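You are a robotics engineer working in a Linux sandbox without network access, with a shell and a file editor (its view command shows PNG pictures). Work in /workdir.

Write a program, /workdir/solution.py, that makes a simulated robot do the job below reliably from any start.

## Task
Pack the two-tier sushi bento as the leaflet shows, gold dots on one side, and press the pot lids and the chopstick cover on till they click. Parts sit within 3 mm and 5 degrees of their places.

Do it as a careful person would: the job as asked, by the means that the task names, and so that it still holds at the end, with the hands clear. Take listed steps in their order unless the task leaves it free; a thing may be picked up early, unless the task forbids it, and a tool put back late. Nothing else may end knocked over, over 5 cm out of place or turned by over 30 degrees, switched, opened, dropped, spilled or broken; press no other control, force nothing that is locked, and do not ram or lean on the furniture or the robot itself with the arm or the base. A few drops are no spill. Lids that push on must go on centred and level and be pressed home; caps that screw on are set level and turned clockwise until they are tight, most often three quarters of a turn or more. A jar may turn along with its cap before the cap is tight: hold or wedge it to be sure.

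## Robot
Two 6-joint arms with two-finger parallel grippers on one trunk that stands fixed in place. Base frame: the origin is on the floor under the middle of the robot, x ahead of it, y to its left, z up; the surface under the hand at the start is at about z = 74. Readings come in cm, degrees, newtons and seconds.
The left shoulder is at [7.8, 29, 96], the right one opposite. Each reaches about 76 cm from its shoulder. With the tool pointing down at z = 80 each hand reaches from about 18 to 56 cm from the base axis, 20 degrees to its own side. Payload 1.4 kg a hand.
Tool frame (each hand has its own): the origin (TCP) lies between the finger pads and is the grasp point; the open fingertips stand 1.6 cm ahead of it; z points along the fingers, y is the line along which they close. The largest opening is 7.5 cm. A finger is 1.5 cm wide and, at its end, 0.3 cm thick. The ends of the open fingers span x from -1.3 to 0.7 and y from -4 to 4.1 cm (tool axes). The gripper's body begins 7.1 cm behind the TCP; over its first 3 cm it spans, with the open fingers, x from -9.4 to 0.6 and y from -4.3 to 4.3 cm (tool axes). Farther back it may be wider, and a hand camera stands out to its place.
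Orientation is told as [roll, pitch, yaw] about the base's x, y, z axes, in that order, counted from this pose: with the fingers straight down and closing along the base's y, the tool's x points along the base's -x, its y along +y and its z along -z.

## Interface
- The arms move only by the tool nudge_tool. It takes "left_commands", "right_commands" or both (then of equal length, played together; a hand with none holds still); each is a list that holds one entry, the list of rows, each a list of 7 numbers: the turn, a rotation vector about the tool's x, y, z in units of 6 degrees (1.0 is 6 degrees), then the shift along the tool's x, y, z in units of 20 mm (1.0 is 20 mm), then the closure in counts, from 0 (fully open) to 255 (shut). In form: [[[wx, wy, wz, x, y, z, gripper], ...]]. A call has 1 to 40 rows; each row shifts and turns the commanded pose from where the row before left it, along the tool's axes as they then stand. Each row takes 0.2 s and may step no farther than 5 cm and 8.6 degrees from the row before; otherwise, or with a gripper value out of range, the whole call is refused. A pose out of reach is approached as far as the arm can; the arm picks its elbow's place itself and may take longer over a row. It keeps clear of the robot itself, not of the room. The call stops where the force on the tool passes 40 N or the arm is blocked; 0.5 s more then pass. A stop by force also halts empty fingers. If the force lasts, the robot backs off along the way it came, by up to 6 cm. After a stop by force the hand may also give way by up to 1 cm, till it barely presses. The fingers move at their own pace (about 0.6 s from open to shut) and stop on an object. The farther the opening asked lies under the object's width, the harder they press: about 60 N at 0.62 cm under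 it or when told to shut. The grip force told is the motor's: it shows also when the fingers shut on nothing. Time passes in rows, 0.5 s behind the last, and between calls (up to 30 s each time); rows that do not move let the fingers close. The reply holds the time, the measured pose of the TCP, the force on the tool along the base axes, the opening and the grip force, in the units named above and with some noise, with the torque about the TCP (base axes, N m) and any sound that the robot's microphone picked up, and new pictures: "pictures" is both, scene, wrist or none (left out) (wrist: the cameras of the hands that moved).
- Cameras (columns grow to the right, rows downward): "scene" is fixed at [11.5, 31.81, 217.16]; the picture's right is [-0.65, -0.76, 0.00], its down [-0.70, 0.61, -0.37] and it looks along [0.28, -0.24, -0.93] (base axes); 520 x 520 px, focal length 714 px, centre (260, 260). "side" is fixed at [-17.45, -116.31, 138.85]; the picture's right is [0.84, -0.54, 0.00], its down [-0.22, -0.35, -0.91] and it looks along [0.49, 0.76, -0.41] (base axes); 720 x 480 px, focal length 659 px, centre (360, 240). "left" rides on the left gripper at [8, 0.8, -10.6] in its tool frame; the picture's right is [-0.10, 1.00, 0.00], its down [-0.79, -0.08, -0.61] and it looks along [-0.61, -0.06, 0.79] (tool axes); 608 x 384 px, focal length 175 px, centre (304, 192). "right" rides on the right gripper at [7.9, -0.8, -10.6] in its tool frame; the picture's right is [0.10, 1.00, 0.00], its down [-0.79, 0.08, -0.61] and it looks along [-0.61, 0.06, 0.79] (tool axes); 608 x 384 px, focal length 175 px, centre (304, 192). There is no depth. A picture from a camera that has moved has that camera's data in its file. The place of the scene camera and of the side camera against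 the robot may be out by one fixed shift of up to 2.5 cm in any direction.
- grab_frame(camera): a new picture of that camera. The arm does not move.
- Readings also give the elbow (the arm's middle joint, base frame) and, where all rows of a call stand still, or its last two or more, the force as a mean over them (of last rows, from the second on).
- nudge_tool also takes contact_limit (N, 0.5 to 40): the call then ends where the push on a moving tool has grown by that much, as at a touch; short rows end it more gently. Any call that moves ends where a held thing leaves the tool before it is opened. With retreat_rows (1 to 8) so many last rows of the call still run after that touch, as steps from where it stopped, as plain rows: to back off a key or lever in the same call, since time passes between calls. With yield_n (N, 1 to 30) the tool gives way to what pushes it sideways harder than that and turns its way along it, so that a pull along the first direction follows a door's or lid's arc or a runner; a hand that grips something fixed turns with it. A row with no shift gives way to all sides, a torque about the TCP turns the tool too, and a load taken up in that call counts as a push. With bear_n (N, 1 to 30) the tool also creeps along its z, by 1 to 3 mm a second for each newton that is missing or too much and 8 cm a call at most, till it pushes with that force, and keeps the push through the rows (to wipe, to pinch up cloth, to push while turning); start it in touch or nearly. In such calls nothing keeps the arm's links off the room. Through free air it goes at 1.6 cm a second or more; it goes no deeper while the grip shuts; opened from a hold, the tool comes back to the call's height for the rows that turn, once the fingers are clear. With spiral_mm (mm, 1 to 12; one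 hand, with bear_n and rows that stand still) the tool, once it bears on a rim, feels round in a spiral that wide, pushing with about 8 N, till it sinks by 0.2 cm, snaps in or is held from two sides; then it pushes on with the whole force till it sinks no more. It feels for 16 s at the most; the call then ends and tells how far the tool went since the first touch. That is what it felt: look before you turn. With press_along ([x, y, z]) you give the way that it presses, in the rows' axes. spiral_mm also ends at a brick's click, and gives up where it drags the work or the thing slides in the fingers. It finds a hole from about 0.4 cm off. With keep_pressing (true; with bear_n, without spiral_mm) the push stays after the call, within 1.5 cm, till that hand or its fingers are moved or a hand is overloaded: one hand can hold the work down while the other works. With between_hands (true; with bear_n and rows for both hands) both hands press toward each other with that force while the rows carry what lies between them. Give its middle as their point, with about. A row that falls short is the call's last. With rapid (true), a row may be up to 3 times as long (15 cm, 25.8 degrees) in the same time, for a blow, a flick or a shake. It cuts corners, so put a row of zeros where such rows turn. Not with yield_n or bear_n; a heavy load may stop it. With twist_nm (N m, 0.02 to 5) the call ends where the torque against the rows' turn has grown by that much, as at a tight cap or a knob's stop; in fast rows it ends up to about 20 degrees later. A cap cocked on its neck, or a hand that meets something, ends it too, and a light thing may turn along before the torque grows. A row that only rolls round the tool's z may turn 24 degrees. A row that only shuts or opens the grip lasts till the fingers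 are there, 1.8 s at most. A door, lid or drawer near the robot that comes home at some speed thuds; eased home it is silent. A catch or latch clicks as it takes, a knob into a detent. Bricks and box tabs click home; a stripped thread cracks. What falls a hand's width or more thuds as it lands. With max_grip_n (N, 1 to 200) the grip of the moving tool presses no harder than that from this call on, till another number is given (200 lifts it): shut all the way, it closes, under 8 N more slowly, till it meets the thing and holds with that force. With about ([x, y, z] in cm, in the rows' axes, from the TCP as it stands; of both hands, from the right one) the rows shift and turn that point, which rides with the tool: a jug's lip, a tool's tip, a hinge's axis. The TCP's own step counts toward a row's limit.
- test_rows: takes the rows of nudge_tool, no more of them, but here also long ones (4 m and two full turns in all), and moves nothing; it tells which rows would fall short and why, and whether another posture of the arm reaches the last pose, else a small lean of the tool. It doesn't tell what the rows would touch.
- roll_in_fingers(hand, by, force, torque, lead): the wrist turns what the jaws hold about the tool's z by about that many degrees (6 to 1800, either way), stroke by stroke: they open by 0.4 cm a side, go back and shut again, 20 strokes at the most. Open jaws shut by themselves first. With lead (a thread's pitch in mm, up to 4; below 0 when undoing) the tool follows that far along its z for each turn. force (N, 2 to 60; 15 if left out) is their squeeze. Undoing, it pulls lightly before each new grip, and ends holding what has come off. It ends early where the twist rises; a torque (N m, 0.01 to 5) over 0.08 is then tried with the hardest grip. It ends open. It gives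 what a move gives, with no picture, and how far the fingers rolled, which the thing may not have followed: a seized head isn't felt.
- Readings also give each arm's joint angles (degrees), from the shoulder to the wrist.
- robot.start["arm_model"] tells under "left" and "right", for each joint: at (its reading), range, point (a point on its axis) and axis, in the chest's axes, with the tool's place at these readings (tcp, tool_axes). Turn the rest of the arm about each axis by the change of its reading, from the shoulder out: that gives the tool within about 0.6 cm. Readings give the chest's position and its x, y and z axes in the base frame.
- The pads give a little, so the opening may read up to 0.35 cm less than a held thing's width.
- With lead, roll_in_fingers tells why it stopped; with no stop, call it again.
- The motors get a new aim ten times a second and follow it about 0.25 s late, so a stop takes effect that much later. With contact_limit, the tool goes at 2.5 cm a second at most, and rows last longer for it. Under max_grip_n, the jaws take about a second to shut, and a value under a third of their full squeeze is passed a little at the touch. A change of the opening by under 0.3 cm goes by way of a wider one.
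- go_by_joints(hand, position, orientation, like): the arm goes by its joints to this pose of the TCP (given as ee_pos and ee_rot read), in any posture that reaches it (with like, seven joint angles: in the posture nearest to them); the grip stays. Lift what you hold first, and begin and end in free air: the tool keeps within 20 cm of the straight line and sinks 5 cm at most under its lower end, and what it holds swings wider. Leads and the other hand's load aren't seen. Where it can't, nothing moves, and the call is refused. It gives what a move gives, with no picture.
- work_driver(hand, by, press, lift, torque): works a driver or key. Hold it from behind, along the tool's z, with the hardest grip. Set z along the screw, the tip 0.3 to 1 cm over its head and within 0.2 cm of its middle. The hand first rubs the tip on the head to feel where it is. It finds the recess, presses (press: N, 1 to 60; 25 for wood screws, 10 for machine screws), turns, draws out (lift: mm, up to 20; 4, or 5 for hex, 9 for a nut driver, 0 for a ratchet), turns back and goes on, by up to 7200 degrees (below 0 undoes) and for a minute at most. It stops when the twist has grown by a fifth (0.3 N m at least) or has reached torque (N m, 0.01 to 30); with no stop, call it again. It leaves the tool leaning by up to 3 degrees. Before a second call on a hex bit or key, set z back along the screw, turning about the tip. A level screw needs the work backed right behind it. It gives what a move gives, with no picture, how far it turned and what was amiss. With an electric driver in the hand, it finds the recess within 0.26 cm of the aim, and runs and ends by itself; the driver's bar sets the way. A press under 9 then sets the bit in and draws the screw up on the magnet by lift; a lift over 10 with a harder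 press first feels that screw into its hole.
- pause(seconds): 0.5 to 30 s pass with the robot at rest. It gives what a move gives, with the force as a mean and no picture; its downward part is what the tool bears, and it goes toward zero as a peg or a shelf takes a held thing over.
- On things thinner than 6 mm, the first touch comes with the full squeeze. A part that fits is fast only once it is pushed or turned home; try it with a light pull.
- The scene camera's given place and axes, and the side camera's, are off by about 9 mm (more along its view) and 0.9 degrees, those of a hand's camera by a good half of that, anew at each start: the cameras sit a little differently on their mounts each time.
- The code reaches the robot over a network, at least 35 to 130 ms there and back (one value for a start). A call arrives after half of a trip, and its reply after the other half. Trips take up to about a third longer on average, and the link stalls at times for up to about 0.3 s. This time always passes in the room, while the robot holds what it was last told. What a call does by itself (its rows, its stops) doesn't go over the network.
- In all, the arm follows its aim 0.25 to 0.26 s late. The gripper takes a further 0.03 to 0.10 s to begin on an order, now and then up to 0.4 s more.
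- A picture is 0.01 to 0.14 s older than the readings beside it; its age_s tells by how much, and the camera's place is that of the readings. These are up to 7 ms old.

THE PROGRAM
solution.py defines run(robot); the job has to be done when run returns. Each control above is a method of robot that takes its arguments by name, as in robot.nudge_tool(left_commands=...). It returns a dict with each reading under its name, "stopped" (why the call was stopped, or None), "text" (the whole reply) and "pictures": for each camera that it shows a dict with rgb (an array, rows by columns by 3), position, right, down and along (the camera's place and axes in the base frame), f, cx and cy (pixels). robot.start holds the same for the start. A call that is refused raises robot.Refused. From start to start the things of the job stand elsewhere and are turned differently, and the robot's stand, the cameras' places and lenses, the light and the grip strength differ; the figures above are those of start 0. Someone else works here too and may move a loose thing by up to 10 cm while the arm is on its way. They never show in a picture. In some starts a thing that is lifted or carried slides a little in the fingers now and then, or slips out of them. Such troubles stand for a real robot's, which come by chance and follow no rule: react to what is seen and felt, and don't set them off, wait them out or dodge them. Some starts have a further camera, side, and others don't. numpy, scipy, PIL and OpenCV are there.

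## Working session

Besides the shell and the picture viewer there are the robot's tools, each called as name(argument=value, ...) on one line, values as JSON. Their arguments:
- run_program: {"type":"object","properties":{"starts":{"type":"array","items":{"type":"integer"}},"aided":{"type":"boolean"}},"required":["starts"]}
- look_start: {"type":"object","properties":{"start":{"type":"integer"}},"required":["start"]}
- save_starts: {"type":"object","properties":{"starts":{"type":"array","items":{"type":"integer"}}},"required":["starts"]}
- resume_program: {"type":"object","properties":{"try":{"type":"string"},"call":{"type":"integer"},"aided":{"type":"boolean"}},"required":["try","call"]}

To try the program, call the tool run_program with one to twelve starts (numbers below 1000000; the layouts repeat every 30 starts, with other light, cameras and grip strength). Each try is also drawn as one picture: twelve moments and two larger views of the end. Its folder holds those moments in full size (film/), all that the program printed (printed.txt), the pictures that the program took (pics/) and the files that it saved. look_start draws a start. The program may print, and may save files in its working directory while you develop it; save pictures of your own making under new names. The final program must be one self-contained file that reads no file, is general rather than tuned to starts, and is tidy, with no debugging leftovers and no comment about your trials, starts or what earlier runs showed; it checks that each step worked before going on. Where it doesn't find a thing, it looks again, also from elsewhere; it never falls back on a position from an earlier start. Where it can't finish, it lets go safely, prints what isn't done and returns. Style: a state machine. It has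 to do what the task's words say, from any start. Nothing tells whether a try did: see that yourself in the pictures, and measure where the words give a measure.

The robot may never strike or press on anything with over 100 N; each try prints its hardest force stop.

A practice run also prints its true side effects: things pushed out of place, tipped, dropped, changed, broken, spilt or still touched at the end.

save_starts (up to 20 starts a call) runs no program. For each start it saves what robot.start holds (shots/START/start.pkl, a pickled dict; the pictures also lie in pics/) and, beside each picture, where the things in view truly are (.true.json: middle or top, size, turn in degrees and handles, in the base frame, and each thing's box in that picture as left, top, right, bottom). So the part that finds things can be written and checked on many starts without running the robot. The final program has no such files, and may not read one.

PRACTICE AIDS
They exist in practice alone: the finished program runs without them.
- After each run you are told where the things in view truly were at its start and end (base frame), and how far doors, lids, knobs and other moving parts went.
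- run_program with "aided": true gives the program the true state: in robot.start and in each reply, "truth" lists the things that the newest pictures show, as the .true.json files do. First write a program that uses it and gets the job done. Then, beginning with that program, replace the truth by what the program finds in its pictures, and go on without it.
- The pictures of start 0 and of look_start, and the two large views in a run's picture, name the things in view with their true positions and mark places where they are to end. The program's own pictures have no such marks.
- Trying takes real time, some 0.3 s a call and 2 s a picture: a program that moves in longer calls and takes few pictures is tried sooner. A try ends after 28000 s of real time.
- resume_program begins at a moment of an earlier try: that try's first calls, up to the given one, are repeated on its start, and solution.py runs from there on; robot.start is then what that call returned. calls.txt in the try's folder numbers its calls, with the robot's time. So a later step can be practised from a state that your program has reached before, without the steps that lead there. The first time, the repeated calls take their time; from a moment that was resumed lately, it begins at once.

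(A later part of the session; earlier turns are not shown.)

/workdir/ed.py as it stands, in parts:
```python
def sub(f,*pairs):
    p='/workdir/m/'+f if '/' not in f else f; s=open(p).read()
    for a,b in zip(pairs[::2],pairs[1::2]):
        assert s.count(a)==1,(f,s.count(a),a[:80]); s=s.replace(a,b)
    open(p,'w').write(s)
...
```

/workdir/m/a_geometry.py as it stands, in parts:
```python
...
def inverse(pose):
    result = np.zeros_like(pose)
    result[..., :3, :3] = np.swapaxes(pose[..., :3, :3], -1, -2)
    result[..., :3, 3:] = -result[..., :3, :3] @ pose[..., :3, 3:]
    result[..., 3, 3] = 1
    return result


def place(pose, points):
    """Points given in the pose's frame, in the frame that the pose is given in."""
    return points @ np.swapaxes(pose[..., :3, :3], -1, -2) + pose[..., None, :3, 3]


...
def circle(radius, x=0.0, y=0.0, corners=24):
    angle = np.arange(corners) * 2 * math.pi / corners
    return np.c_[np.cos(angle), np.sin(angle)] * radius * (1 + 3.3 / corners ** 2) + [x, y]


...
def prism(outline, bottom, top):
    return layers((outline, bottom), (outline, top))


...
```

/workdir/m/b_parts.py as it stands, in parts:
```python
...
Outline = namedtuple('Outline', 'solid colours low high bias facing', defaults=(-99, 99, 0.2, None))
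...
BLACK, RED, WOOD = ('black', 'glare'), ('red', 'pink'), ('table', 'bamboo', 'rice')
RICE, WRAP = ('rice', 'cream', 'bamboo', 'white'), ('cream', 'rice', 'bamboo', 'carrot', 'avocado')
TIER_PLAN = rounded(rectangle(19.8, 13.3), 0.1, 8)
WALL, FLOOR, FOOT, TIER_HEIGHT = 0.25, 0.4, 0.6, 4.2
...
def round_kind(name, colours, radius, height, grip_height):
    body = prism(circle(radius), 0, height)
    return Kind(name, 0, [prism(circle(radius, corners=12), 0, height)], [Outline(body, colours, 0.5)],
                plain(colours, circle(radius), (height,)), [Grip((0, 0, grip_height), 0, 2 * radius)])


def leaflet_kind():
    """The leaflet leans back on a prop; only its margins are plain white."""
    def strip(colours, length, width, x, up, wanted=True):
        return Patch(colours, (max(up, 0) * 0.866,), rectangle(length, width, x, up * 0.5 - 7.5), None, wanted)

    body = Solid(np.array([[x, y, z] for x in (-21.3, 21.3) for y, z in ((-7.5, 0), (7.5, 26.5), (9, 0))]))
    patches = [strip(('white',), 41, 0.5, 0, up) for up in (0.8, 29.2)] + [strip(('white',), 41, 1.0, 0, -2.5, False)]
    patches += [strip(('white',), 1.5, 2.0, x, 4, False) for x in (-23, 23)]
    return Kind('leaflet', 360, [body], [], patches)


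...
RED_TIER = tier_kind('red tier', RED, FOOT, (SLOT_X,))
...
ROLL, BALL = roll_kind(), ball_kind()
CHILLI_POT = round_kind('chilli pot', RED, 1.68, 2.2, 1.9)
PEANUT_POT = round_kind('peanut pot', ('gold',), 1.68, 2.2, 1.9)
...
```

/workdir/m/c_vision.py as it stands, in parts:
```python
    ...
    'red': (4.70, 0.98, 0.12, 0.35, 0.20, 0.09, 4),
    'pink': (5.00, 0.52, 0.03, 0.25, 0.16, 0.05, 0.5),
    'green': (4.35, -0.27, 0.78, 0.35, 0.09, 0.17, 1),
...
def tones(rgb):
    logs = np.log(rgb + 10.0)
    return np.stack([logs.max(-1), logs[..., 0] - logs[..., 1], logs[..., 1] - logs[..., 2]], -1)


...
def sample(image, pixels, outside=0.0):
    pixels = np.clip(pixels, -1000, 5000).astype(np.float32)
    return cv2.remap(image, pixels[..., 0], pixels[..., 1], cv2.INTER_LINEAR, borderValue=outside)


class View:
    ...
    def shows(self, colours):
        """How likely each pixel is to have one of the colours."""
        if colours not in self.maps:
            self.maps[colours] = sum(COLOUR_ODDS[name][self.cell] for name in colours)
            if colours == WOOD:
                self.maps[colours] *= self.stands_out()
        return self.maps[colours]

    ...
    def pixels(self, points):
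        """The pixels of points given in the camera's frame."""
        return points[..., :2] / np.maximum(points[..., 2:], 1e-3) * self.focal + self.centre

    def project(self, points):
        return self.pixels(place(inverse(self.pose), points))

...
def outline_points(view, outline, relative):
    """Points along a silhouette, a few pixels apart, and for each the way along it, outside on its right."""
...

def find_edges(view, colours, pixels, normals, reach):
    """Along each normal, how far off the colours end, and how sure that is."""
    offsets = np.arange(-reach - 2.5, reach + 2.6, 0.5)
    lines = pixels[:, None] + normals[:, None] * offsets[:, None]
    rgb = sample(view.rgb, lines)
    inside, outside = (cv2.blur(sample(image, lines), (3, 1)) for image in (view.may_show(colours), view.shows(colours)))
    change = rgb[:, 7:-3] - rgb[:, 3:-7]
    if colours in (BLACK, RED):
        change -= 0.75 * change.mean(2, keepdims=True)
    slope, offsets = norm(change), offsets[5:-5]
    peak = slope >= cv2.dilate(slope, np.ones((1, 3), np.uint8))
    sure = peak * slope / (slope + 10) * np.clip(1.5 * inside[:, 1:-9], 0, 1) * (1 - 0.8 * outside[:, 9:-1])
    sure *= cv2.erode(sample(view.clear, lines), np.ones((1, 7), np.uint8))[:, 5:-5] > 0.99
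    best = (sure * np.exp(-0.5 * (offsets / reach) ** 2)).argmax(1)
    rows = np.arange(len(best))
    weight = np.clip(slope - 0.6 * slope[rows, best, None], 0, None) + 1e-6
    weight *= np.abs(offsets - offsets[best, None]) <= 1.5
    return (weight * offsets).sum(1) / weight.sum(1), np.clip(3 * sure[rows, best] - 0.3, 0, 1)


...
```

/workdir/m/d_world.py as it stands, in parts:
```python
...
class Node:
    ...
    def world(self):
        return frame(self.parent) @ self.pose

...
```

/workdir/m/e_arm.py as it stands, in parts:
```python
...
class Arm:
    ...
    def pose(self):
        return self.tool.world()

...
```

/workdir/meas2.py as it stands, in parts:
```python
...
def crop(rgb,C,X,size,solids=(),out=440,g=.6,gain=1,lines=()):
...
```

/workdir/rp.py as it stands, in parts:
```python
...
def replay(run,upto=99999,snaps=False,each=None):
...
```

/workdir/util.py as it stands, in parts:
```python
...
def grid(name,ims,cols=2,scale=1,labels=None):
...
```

View /workdir/v/a.png

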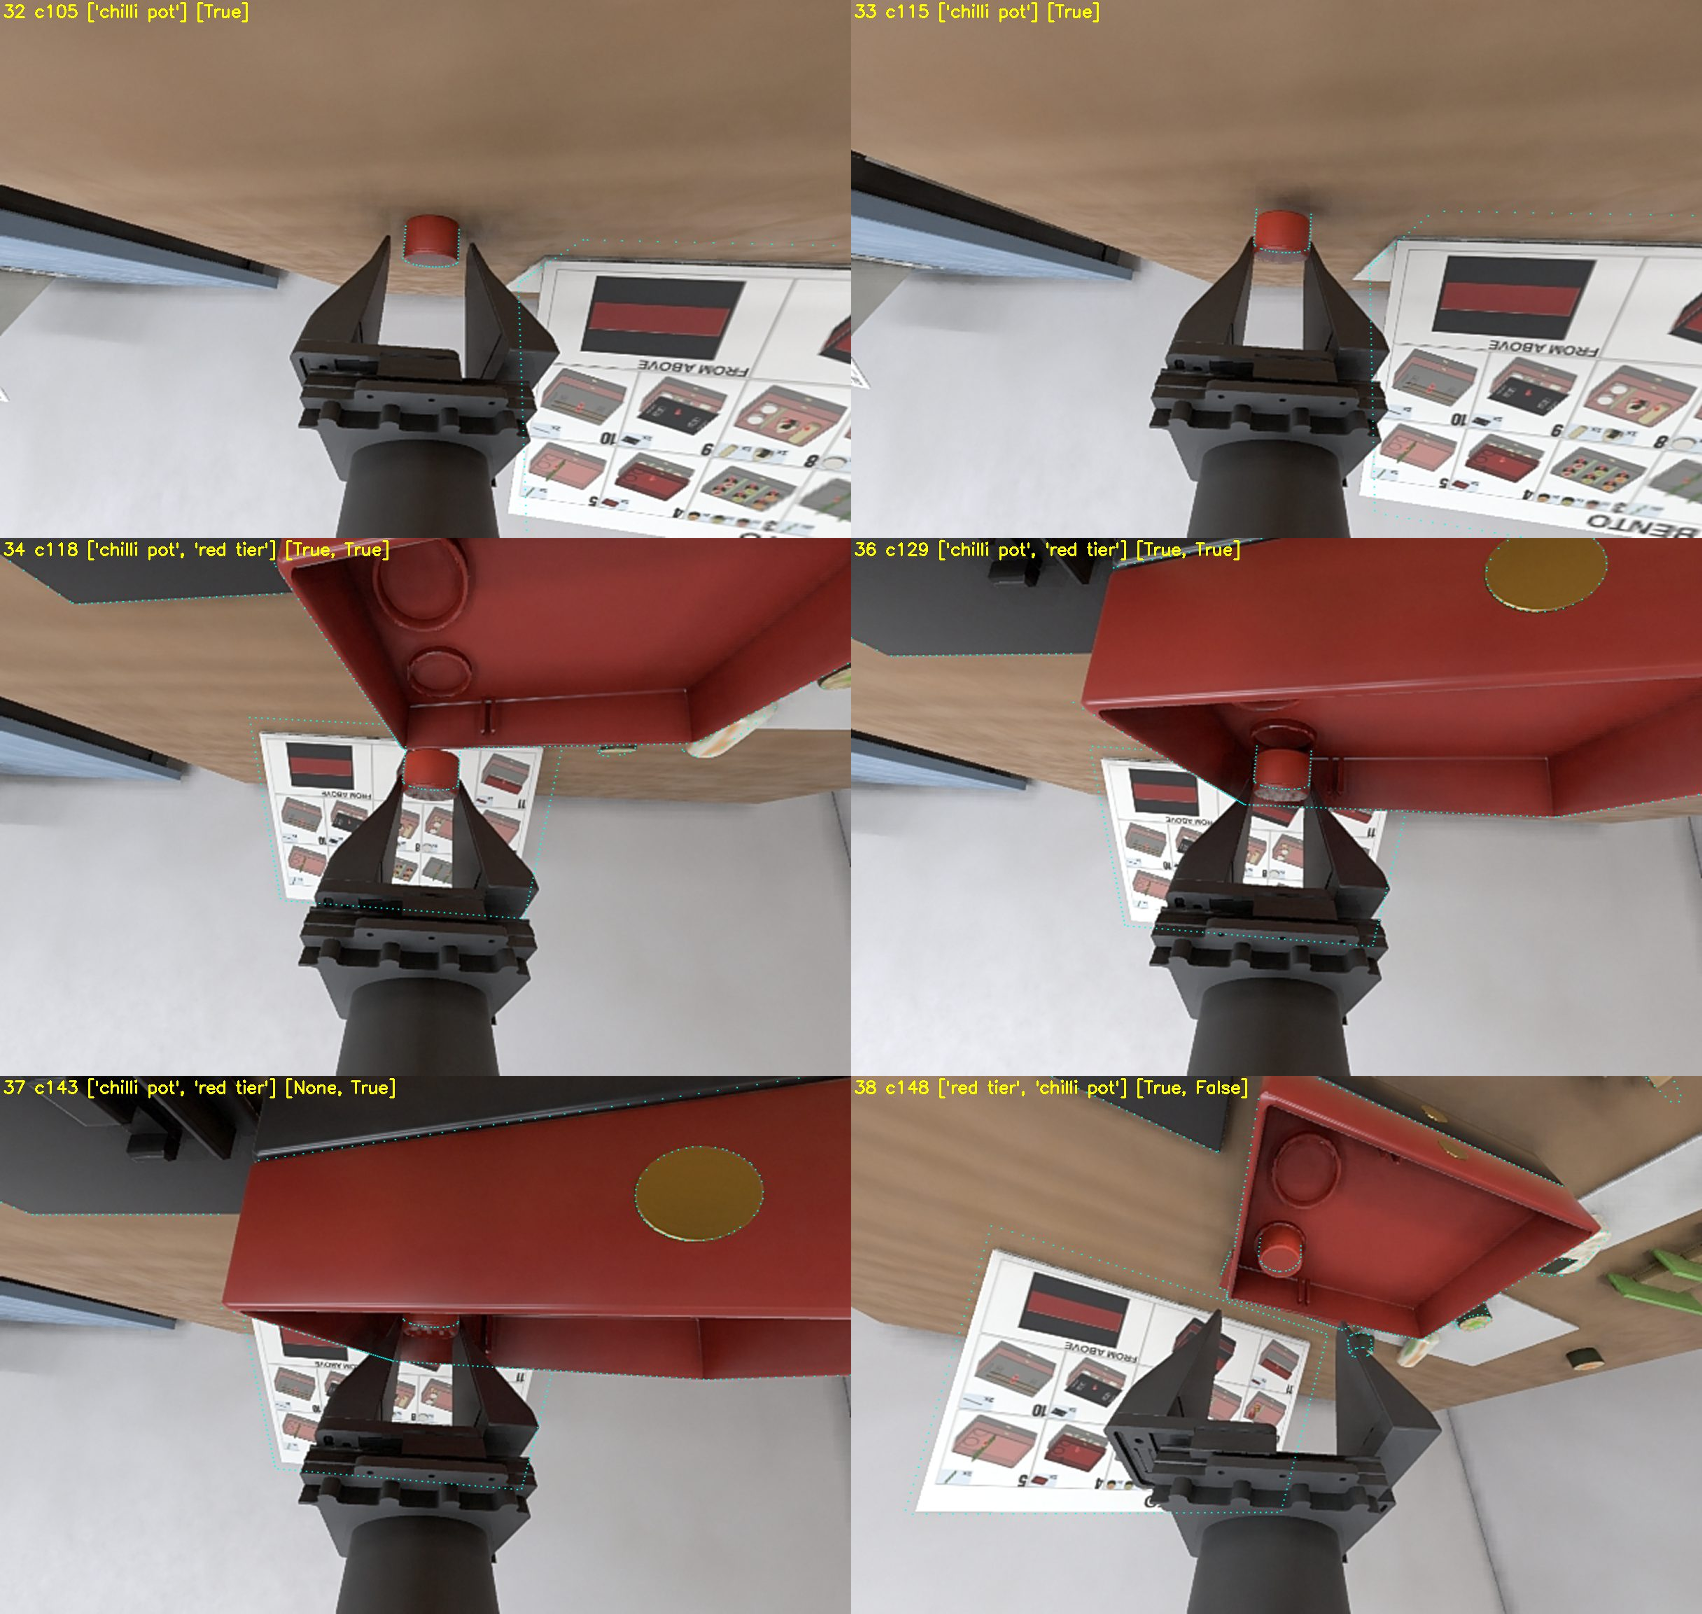

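```bash
cd /workdir && cat util.py; cat > crop.py <<'EOF'
"""python3 crop.py KIND RUN[:from-to] ... : crops about a kind of part in the wrist pictures of runs, with truth-free model outline"""
import sys
from rp import *
from util import grid
name=sys.argv[1]; ims=[]
for spec in sys.argv[2:]:
    run,_,rng=spec.partition(':'); lo,hi=map(int,rng.split('-')) if rng else (0,9999)
    def each(sp,call,fn,a,r):
        if fn!='observe' or isinstance(r,str) or call<lo: return
        for p,res in zip(a[2],r):
            if p.kind.name==name:
                v=sp.recent[-1]; u=v.project(place(p.world(),np.array([[0,0,p.kind.height/2]])))[0]
                s=4; H=45
                M=np.array([[s,0,-(u[0]-H)*s],[0,s,-(u[1]-H)*s]],float)
                im=cv2.warpAffine((255*(np.clip(v.rgb,0,255)/255)**.8).astype(np.uint8),M,(2*H*s,2*H*s),flags=cv2.INTER_CUBIC)
                if os.environ.get('DOTS'):
                    rel=inverse(v.pose)@p.world()
                    for o in p.kind.outlines:
                        P,A=outline_points(v,o,rel)
                        if len(P)>2:
                            for w in v.pixels(place(rel,P)): cv2.circle(im,tuple(int(x*16) for x in M@np.r_[w,1]),16,(0,255,255),-1,cv2.LINE_AA,4)
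                cv2.putText(im,f'{run[4:]} c{call} {res}',(4,20),0,.6,(255,255,0),2); ims.append(im)
    replay(run,hi,False,each)
grid('a',ims[:30],5 if len(ims)<21 else 6,1 if len(ims)<21 else .85)
EOF
export OMP_NUM_THREADS=1; python3 crop.py "chilli pot" 016_start0:140-160 016_start6:100-140 016_start3:110-146 016_start19:100-130 016_start10:110-132
```

```text
import pickle, json, numpy as np, cv2
from PIL import Image
def load(n):
    return pickle.load(open(f'/workdir/shots/{n}/start.pkl','rb'))
def truth(n):
    out={}
    import os
    for c in ['scene','right','left','side']:
        p=f'/workdir/shots/{n}/pics/000_{c}.true.json'
        if os.path.exists(p):
            return json.load(open(p))['things']
def save(name,img):
    Image.fromarray(np.clip(img,0,255).astype(np.uint8)).save('/workdir/v/'+name+'.png')
def log(run):
    import glob
    return pickle.load(open(glob.glob(f'/workdir/runs/{run}*/log.pkl')[0],'rb'))
def pics(L):
    return [(e['tag'],c,p,e) for e in L for c,p in (e['o'].get('pictures') or {}).items()]
def grid(name,ims,cols=2,scale=1,labels=None):
    ims=[cv2.resize(i,None,fx=scale,fy=scale,interpolation=cv2.INTER_CUBIC) if scale!=1 else i.copy() for i in ims]
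    H=max(i.shape[0] for i in ims);W=max(i.shape[1] for i in ims)
    out=np.zeros((H*((len(ims)+cols-1)//cols),W*cols,3),np.uint8)
    for k,i in enumerate(ims):
        i=np.ascontiguousarray(np.clip(i,0,255).astype(np.uint8))
        if i.ndim==2: i=cv2.cvtColor(i,cv2.COLOR_GRAY2RGB)
        if labels: cv2.putText(i,str(labels[k]),(3,14),0,0.45,(255,255,0),1)
        out[k//cols*H:k//cols*H+i.shape[0],k%cols*W:k%cols*W+i.shape[1]]=i
    save(name,out)
def gam(i,g=0.6): return (255*(i/255.)**g).astype(np.uint8)
def camM(p): return np.array(p['position'],float),np.array([p['right'],p['down'],p['along']],float).T
def ray(p,uv):
    C,M=camM(p); uv=np.atleast_2d(uv)
    return C,np.c_[(uv[:,0]+.5-p['cx'])/p['f'],(uv[:,1]+.5-p['cy'])/p['f'],np.ones(len(uv))]@M.T
def onplane(p,uv,z):
    C,d=ray(p,uv); return C+d*((z-C[2])/d[:,2:3])
def proj(p,X):
    C,M=camM(p); Y=(np.atleast_2d(X)-C)@M
    return Y[:,:2]/Y[:,2:]*p['f']+[p['cx']-.5,p['cy']-.5]
def rlog(run,st):
    return pickle.load(open(f'/workdir/runs/{run}_start{st}/log.pkl','rb'))
S7=[0,3,7,12,17,24,26,28]
```

View /workdir/v/a.png

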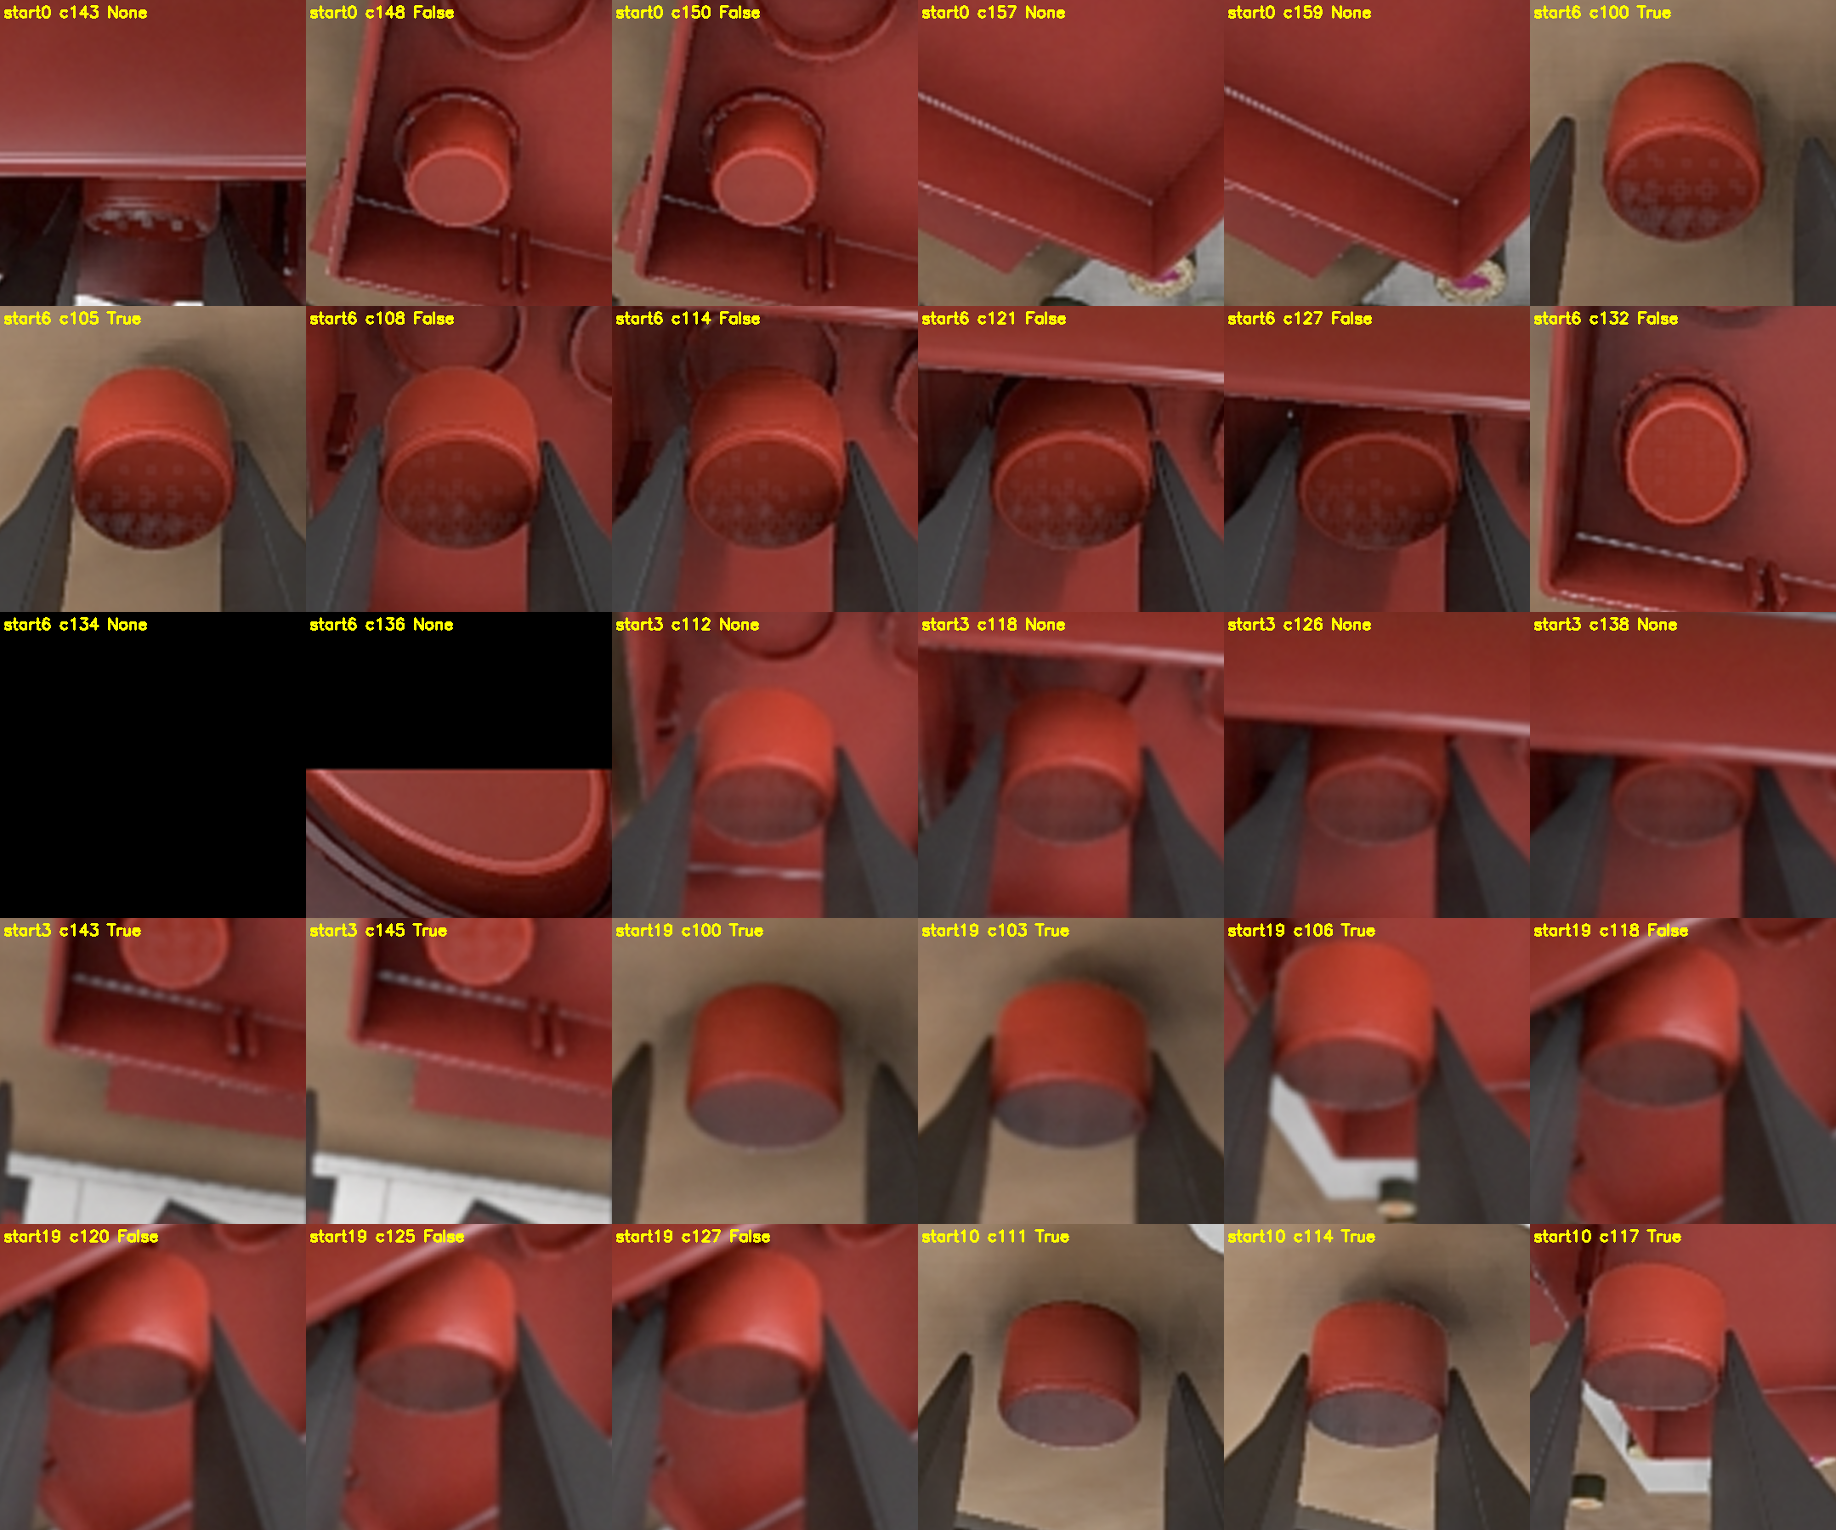

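```bash
cd /workdir && cat > q7.py <<'EOF'
import sys
from rp import *
for run in ['016_start0','016_start3','016_start5','016_start6','016_start10','016_start19']:
    acc={'side':[],'top':[],'tier':[],'scene pot':[],'scene tier':[]}
    def each(sp,call,fn,a,r):
        if fn!='observe' or isinstance(r,str): return
        v=sp.recent[-1]
        for p,res in zip(a[2],r):
            if p.kind is CHILLI_POT and res and call<120:
                eye=place(inverse(p.world()),v.pose[None,:3,3])[0]; an=math.atan2(eye[1],eye[0])+np.linspace(-.9,.9,7)
                P=np.array([[1.68*math.cos(t),1.68*math.sin(t),z] for t in an for z in (.7,1.1,1.5)])
                acc['side'].append(np.median(tones(sample(v.rgb,v.project(place(p.world(),P))[None])[0]),0))
                P=np.c_[circle(.9),np.full(24,2.2)]
                acc['top'].append(np.median(tones(sample(v.rgb,v.project(place(p.world(),P))[None])[0]),0))
            if p.kind is RED_TIER and res:
                m=v.shows(RED)>.6
                if m.sum()>500: acc['tier'].append(np.median(tones(v.rgb[m]),0))
    sp=replay(run,125,False,each)
    print(run)
    for k,x in acc.items():
        if x: print('  ',k,*[np.array(y) for y in x[:3]+x[-3:]])
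EOF
export OMP_NUM_THREADS=1; python3 q7.py
```

```text
016_start0
   side [5.04 1.13 0.32] [4.92 1.13 0.31] [4.96 1.12 0.3 ] [4.72 1.09 0.27] [4.79 1.1  0.28] [4.86 1.1  0.24]
   top [4.98 0.81 0.09] [4.76 0.47 0.03] [4.8  0.45 0.02] [4.75 0.24 0.01] [4.91 0.98 0.15] [4.87 0.95 0.13]
   tier [4.77 0.96 0.1 ] [4.72 0.96 0.09] [4.66 0.97 0.09] [4.66 1.   0.1 ] [4.65 1.03 0.11] [4.79 1.06 0.13]
016_start3
   side [4.82 1.12 0.32] [4.84 1.1  0.33] [4.76 1.11 0.33] [4.84 1.1  0.33] [4.76 1.11 0.33] [4.69 1.13 0.32]
   top [5.02 0.91 0.1 ] [4.91 0.82 0.09] [4.74 0.76 0.07] [4.91 0.82 0.09] [4.74 0.76 0.07] [4.41 0.57 0.03]
   tier [4.87 0.94 0.08] [4.81 0.96 0.08] [4.88 0.95 0.08] [4.77 1.   0.09] [4.82 0.9  0.08] [4.75 0.92 0.09]
016_start5
   side [4.85 1.16 0.36] [4.81 1.13 0.34] [4.83 1.12 0.31] [4.81 1.13 0.34] [4.83 1.12 0.31] [4.49 1.09 0.31]
   top [4.92 0.82 0.09] [4.77 0.53 0.03] [4.81 0.52 0.03] [4.77 0.53 0.03] [4.81 0.52 0.03] [4.78 0.89 0.11]
   tier [4.69 0.97 0.11] [4.79 0.97 0.1 ] [4.83 0.96 0.1 ] [4.78 0.95 0.1 ] [4.72 0.96 0.1 ] [4.64 0.98 0.1 ]
016_start6
   side [4.78 0.75 0.3 ] [4.88 1.03 0.33] [4.85 1.04 0.33] [4.85 1.04 0.33] [4.84 1.07 0.34] [5.05 1.07 0.33]
   top [5.06 1.06 0.22] [4.87 1.06 0.22] [4.74 1.03 0.21] [4.74 1.03 0.21] [4.49 1.05 0.23] [4.4  1.08 0.26]
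   tier [4.66 0.91 0.1 ] [4.59 0.96 0.13] [4.42 0.91 0.1 ] [4.74 0.91 0.11] [4.79 0.91 0.11] [4.82 0.91 0.11]
016_start10
   side [4.81 1.05 0.3 ] [4.82 1.04 0.29] [4.74 1.04 0.27] [4.66 1.   0.27] [4.88 1.01 0.24] [5.17 1.01 0.15]
   top [4.97 0.84 0.1 ] [4.89 0.7  0.06] [4.82 0.68 0.06] [4.53 0.35 0.01] [4.47 0.26 0.01] [4.4  0.47 0.05]
   tier [4.73 0.92 0.09] [4.69 0.86 0.09] [4.76 0.91 0.09] [4.8  0.89 0.09] [4.65 0.92 0.09] [4.86 0.9  0.09]
016_start19
   side [5.   1.14 0.36] [4.78 1.16 0.37] [4.89 1.15 0.37] [4.75 1.13 0.37] [4.9  1.14 0.37] [5.11 1.   0.17]
   top [5.08 0.89 0.12] [4.64 0.7  0.08] [4.75 0.71 0.08] [4.45 0.4  0.03] [4.32 0.31 0.02] [4.42 0.76 0.11]
   tier [4.7  1.   0.12] [4.76 0.91 0.11] [4.84 0.96 0.12] [4.65 0.97 0.13] [4.71 0.96 0.13] [4.74 0.96 0.13]
```

```bash
cd /workdir && cat ed.py acc.py; cp -r m bak/m_2230; cat > e1.py <<'EOF'
from ed import *
sub('m/c_vision.py', """    'pink': (5.00,""", """    'chilli': (4.80, 1.10, 0.32, 0.30, 0.10, 0.05, 1.5),
    'pink': (5.00,""",
"""def find_edges(view, colours, pixels, normals, reach):
    \"\"\"Along each normal, how far off the colours end, and how sure that is.\"\"\"
""", """def find_edges(view, colours, pixels, normals, reach):
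    \"\"\"Along each normal, how far off the colours end, and how sure that is. A glossy face ends at any edge.\"\"\"
""",
"""np.clip(1.5 * inside[:, 1:-9], 0, 1) * (1 - 0.8 * outside[:, 9:-1])
""", """np.clip(1.5 * inside[:, 1:-9], 0, 1)
    if colours is not GLOSSY:
        sure *= 1 - 0.8 * outside[:, 9:-1]
""")
sub('m/b_parts.py', """TIER_PLAN = """, """GLOSSY = ('chilli', 'red', 'pink', 'glare')
TIER_PLAN = """,
"""def leaflet_kind():""", """def chilli_pot_kind():
    \"\"\"Only its side differs in colour from the red tier.\"\"\"
    kind = round_kind('chilli pot', RED + ('chilli',), 1.68, 2.2, 1.9)
    kind.outlines = [Outline(kind.outlines[0].solid, ('chilli',), high=2.1),
                     Outline(prism(circle(1.64), 2.18, 2.19), GLOSSY, bias=0.4)]
    return kind


def leaflet_kind():""",
"""CHILLI_POT = round_kind('chilli pot', RED, 1.68, 2.2, 1.9)""", """CHILLI_POT = chilli_pot_kind()""")
EOF
python3 e1.py; export OMP_NUM_THREADS=1; DOTS=1 python3 crop.py "chilli pot" 016_start0:100-150 016_start6:100-133 016_start3:100-146 016_start19:100-120 016_start10:110-122; for s in 0 6 3 19 10; do echo == $s; grep -h "match chilli\|TRUTH chilli" /tmp/rp/016_start$s/log.txt | cut -c1-130; done
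```

```text
def sub(f,*pairs):
    p='/workdir/m/'+f if '/' not in f else f; s=open(p).read()
    for a,b in zip(pairs[::2],pairs[1::2]):
        assert s.count(a)==1,(f,s.count(a),a[:80]); s=s.replace(a,b)
    open(p,'w').write(s)
def between(f,a,b,new):
    p='/workdir/m/'+f; s=open(p).read(); assert s.count(a)==1,(f,a); i=s.index(a); j=s.index(b,i+1) if b else len(s); open(p,'w').write(s[:i]+new+s[j:])
import re,sys,numpy as np
D={}
for f in sys.argv[1:]:
    for l in open(f):
        m=re.match(r' *(\d+) +TRUTH (.*?) \[.*rel \[(.*)\]',l)
        if m: D.setdefault(m[2].split()[-1],[]).append([float(x) for x in m[3].split()])
for k,v in D.items():
    v=np.array(v); print(k,len(v),'xy',np.percentile(np.hypot(v[:,0],v[:,1]),[50,90,100]).round(2),'z',np.percentile(v[:,2],[5,50,95]).round(2))
== 0
  93     match chilli pot 62 0.98 chi 0 blur 10.0 [-0.36 -0.29 -0.07  0.11  0.04 -0.66]
  93     TRUTH chilli pot [ 0.14 -0.45 -0.  ] yaw -0.0 lean 0.0/0
  95     match chilli pot 66 0.95 chi 0 blur 4.2 [ 0.05 -0.02  0.05  0.   -0.09  0.15]
  95     TRUTH chilli pot [ 0.15 -0.45 -0.  ] yaw -0.0 lean 0.0/0
  98     match chilli pot 67 0.93 chi 0 blur 3.0 [ 0.03 -0.01  0.05 -0.04 -0.07 -0.13]
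  98     TRUTH chilli pot [ 0.15 -0.45 -0.  ] yaw 0.0 lean 0.0/0
 105     match chilli pot 69 0.96 chi 0 blur 3.4 [ 0.    0.07  0.06 -0.   -0.1  -0.08]
 105     TRUTH chilli pot [ 0.11 -0.42  0.  ] yaw 0.0 lean 0.0/0
 115     match chilli pot 47 0.91 chi 0 blur 3.6 [0.05 0.02 0.11 0.54 0.3  0.31]
 115     TRUTH chilli pot [ 0.13 -0.25  0.1 ] yaw -0.0 lean 0.8/0
 118     match chilli pot 48 0.87 chi 0 blur 1.2 [-0.03  0.   -0.    0.72 -0.22  0.02]
 118     TRUTH chilli pot [ 0.22 -0.05  0.09] yaw 0.0 lean 1.8/1 rel [ 0.1  -0.1   0.04]
 124     match chilli pot 48 0.91 chi 0 blur 1.2 [-0.01 -0.02  0.03 -0.    0.08  0.01]
 124     TRUTH chilli pot [ 0.13 -0.05  0.06] yaw -0.0 lean 2.0/2 rel [-0.01 -0.13  0.01]
 129     match chilli pot 49 0.91 chi 0 blur 1.1 [-0.04  0.02  0.02 -0.27 -0.07 -0.34]
 129     TRUTH chilli pot [0.13 0.   0.1 ] yaw -0.0 lean 2.0/2 rel [ 0.08 -0.04  0.06]
 143     match chilli pot 25 0.92 chi 0 blur 1.1 [-0.01  0.    0.02  0.21  0.55  0.17]
 143     TRUTH chilli pot [0.14 0.03 0.02] yaw -0.0 lean 2.5/2 rel [ 0.12  0.01 -0.02]
 148     match chilli pot 56 0.92 chi 1 blur 1.7 [-0.18 -0.05 -0.06 -0.27  1.13 -0.71]
 148     TRUTH chilli pot [ 0.13 -0.02  0.05] yaw -0.0 lean 1.5/0
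 150     match chilli pot 56 0.90 chi 0 blur 1.3 [-0.01  0.   -0.02 -0.39  0.33  0.  ]
 150     TRUTH chilli pot [ 0.14 -0.01  0.04] yaw -0.0 lean 1.0/0
== 6
  89     match chilli pot 66 0.91 chi 1 blur 10.8 [-0.08 -0.57 -0.03  0.02  0.08 -1.75]
  89     TRUTH chilli pot [ 0.34 -0.44 -0.  ] yaw -0.0 lean 0.0/0
  91     match chilli pot 75 0.97 chi 0 blur 2.8 [ 0.11  0.03 -0.04  0.04 -0.07  0.3 ]
  91     TRUTH chilli pot [ 0.34 -0.45 -0.01] yaw 0.0 lean 0.0/0
  95     match chilli pot 77 0.98 chi 0 blur 2.0 [ 0.02  0.01 -0.04  0.05 -0.02 -0.  ]
  95     TRUTH chilli pot [ 0.34 -0.47 -0.01] yaw -0.0 lean 0.0/0
 100     match chilli pot 89 0.99 chi 0 blur 2.7 [-0.   -0.06 -0.02 -0.04 -0.02 -0.19]
 100     TRUTH chilli pot [ 0.32 -0.51 -0.01] yaw 0.0 lean 0.0/0
 105     match chilli pot 57 0.86 chi 0 blur 2.2 [ 0.04 -0.   -0.01 -0.44 -0.3  -0.26]
 105     TRUTH chilli pot [ 0.33 -0.49  0.03] yaw -0.0 lean 0.4/1
 108     match chilli pot 59 0.97 chi 0 blur 1.2 [-0.03 -0.01  0.01  0.35  0.28  0.17]
 108     TRUTH chilli pot [-0.06 -0.23  0.05] yaw -0.0 lean 0.7/1 rel [ 0.11 -0.02  0.02]
 114     match chilli pot 59 0.93 chi 0 blur 1.2 [ 0.    0.01  0.01 -0.06 -0.01  0.01]
 114     TRUTH chilli pot [-0.03 -0.21  0.06] yaw -0.0 lean 0.4/1 rel [0.14 0.02 0.05]
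 121     match chilli pot 45 0.84 chi 0 blur 1.1 [-0.    0.02 -0.   -0.48  0.43 -0.17]
 121     TRUTH chilli pot [-0.13 -0.3   0.02] yaw -0.0 lean 0.6/0 rel [ 0.06 -0.06 -0.01]
 127     match chilli pot 35 0.92 chi 0 blur 1.2 [ 0.01  0.    0.   -0.07  0.3   0.01]
 127     TRUTH chilli pot [-0.11 -0.22  0.04] yaw 0.0 lean 1.2/0 rel [ 0.11 -0.01  0.  ]
 132     match chilli pot 57 0.99 chi 0 blur 1.9 [-0.    0.07 -0.02  0.03 -0.62 -0.01]
 132     TRUTH chilli pot [-0.06 -0.25  0.02] yaw -0.0 lean 0.7/0
== 3
  93     match chilli pot 65 0.95 chi 1 blur 10.4 [-0.36 -0.8  -0.05  0.02  0.04  0.82]
  93     TRUTH chilli pot [ 0.25 -0.1  -0.  ] yaw 0.0 lean 0.0/0
  95     match chilli pot 67 0.96 chi 1 blur 3.3 [-0.1  -0.18 -0.06  0.01  0.02  0.39]
  95     TRUTH chilli pot [ 0.21 -0.14 -0.01] yaw 0.0 lean 0.0/0
  99     match chilli pot 71 0.93 chi 0 blur 2.7 [ 0.   -0.06 -0.05 -0.01  0.02 -0.41]
  99     TRUTH chilli pot [ 0.23 -0.14 -0.02] yaw 0.0 lean 0.0/0
 104     match chilli pot 77 0.97 chi 0 blur 2.9 [ 0.07  0.02 -0.06  0.01  0.    0.03]
 104     TRUTH chilli pot [ 0.24 -0.12 -0.02] yaw -0.0 lean 0.0/0
 109     match chilli pot 44 0.98 chi 1 blur 2.6 [ 0.08 -0.01  0.07 -0.27  1.36 -0.03]
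 109     TRUTH chilli pot [ 0.34 -0.08 -0.05] yaw 0.0 lean 2.1/1
 112     match chilli pot 43 0.92 chi 1 blur 1.2 [-0.02 -0.02 -0.   -0.17  1.08 -0.11]
 112     TRUTH chilli pot [ 0.17  0.16 -0.01] yaw -0.0 lean 2.7/0 rel [ 0.05  0.11 -0.05]
 118     match chilli pot 45 0.95 chi 1 blur 1.1 [ 0.    0.03 -0.02 -0.08  0.62 -0.08]
 118     TRUTH chilli pot [ 0.11  0.17 -0.04] yaw -0.0 lean 3.3/0 rel [-0.04  0.13 -0.06]
 126     match chilli pot 24 0.92 chi 2 blur 1.1 [-0.   -0.02 -0.02  1.65  0.34 -0.  ]
 126     TRUTH chilli pot [ 0.2   0.19 -0.07] yaw 0.0 lean 3.5/0 rel [ 0.09  0.14 -0.1 ]
 138     match chilli pot 19 0.89 chi 0 blur 1.2 [-0.    0.   -0.01  0.68  0.35  0.06]
 138     TRUTH chilli pot [ 0.21  0.17 -0.01] yaw 0.0 lean 4.2/0 rel [ 0.08  0.12 -0.02]
 143     match chilli pot 55 0.95 chi 2 blur 1.8 [-0.02  0.07  0.    0.25 -2.7  -0.34]
 143     TRUTH chilli pot [0.   0.14 0.08] yaw 0.0 lean 2.2/0
 145     match chilli pot 55 0.95 chi 0 blur 1.6 [ 0.01  0.02  0.02  0.03 -0.75 -0.37]
 145     TRUTH chilli pot [-0.01  0.13  0.1 ] yaw -0.0 lean 2.0/0
== 19
  56     match chilli pot 59 0.98 chi 0 blur 9.8 [ 0.29 -0.11 -0.    0.01 -0.04  0.66]
  59     match chilli pot 57 0.96 chi 1 blur 2.1 [ 0.03 -0.1   0.06 -0.06 -0.15  1.16]
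  89     match chilli pot 69 0.93 chi 0 blur 3.2 [ 0.03 -0.08  0.02 -0.05 -0.09 -0.22]
  89     TRUTH chilli pot [ 0.85 -0.42 -0.  ] yaw 0.0 lean 0.1/0
  91     match chilli pot 75 0.97 chi 0 blur 3.2 [ 0.09 -0.    0.04 -0.06 -0.08 -0.56]
  91     TRUTH chilli pot [ 0.86 -0.43 -0.  ] yaw 0.0 lean 0.1/0
  93     match chilli pot 77 0.94 chi 0 blur 2.4 [ 0.04  0.   -0.   -0.01 -0.03 -0.26]
  93     TRUTH chilli pot [ 0.87 -0.43 -0.  ] yaw -0.0 lean 0.1/0
 100     match chilli pot 84 0.94 chi 0 blur 3.3 [ 0.06  0.06  0.02  0.02 -0.04  0.03]
 100     TRUTH chilli pot [ 0.87 -0.42 -0.  ] yaw 0.0 lean 0.1/0
 103     match chilli pot 50 0.90 chi 1 blur 2.4 [-0.05 -0.01  0.08 -0.22  0.91  0.04]
 103     TRUTH chilli pot [ 0.93 -0.41  0.06] yaw -0.0 lean 1.6/1
 106     match chilli pot 50 0.82 chi 1 blur 1.2 [-0.04  0.01  0.04  0.93  0.65 -0.16]
 106     TRUTH chilli pot [0.22 0.   0.08] yaw -0.0 lean 1.9/0 rel [0.17 0.11 0.05]
 118     match chilli pot 37 0.94 chi 1 blur 1.2 [-0.03  0.03  0.01 -0.58  0.41  0.08]
 118     TRUTH chilli pot [ 0.06 -0.06  0.05] yaw 0.0 lean 31.6/30 rel [0.04 0.06 0.  ]
 120     match chilli pot 38 0.94 chi 0 blur 1.2 [-0.02  0.01  0.01 -0.41  0.19  0.04]
 120     TRUTH chilli pot [ 0.03 -0.05  0.08] yaw -0.0 lean 31.2/30 rel [0.02 0.08 0.01]
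== 10
  99     match chilli pot 67 0.96 chi 0 blur 10.9 [ 0.07 -0.15 -0.12  0.17  0.01 -1.52]
  99     TRUTH chilli pot [ 0.18 -0.4  -0.01] yaw -0.0 lean 0.0/0
 101     match chilli pot 70 0.93 chi 0 blur 3.6 [ 0.12  0.01 -0.05  0.08 -0.05  0.62]
 101     TRUTH chilli pot [ 0.23 -0.41 -0.01] yaw -0.0 lean 0.0/0
 104     match chilli pot 70 0.94 chi 0 blur 2.9 [-0.01 -0.07 -0.02 -0.02  0.    0.08]
 104     TRUTH chilli pot [ 0.23 -0.43 -0.01] yaw -0.0 lean 0.0/0
 111     match chilli pot 76 0.94 chi 0 blur 3.3 [-0.11 -0.09 -0.02 -0.02  0.03 -0.25]
 111     TRUTH chilli pot [ 0.21 -0.44 -0.01] yaw -0.0 lean 0.0/0
 114     match chilli pot 48 0.94 chi 1 blur 1.8 [ 0.07 -0.02  0.03 -0.88  0.55  0.14]
 114     TRUTH chilli pot [ 0.18 -0.41  0.05] yaw -0.0 lean 1.8/1
 117     match chilli pot 48 0.97 chi 0 blur 1.1 [-0.02  0.01  0.03  0.55  0.01 -0.02]
 117     TRUTH chilli pot [0.23 0.05 0.12] yaw -0.0 lean 1.5/1 rel [ 0.   -0.07  0.06]
```

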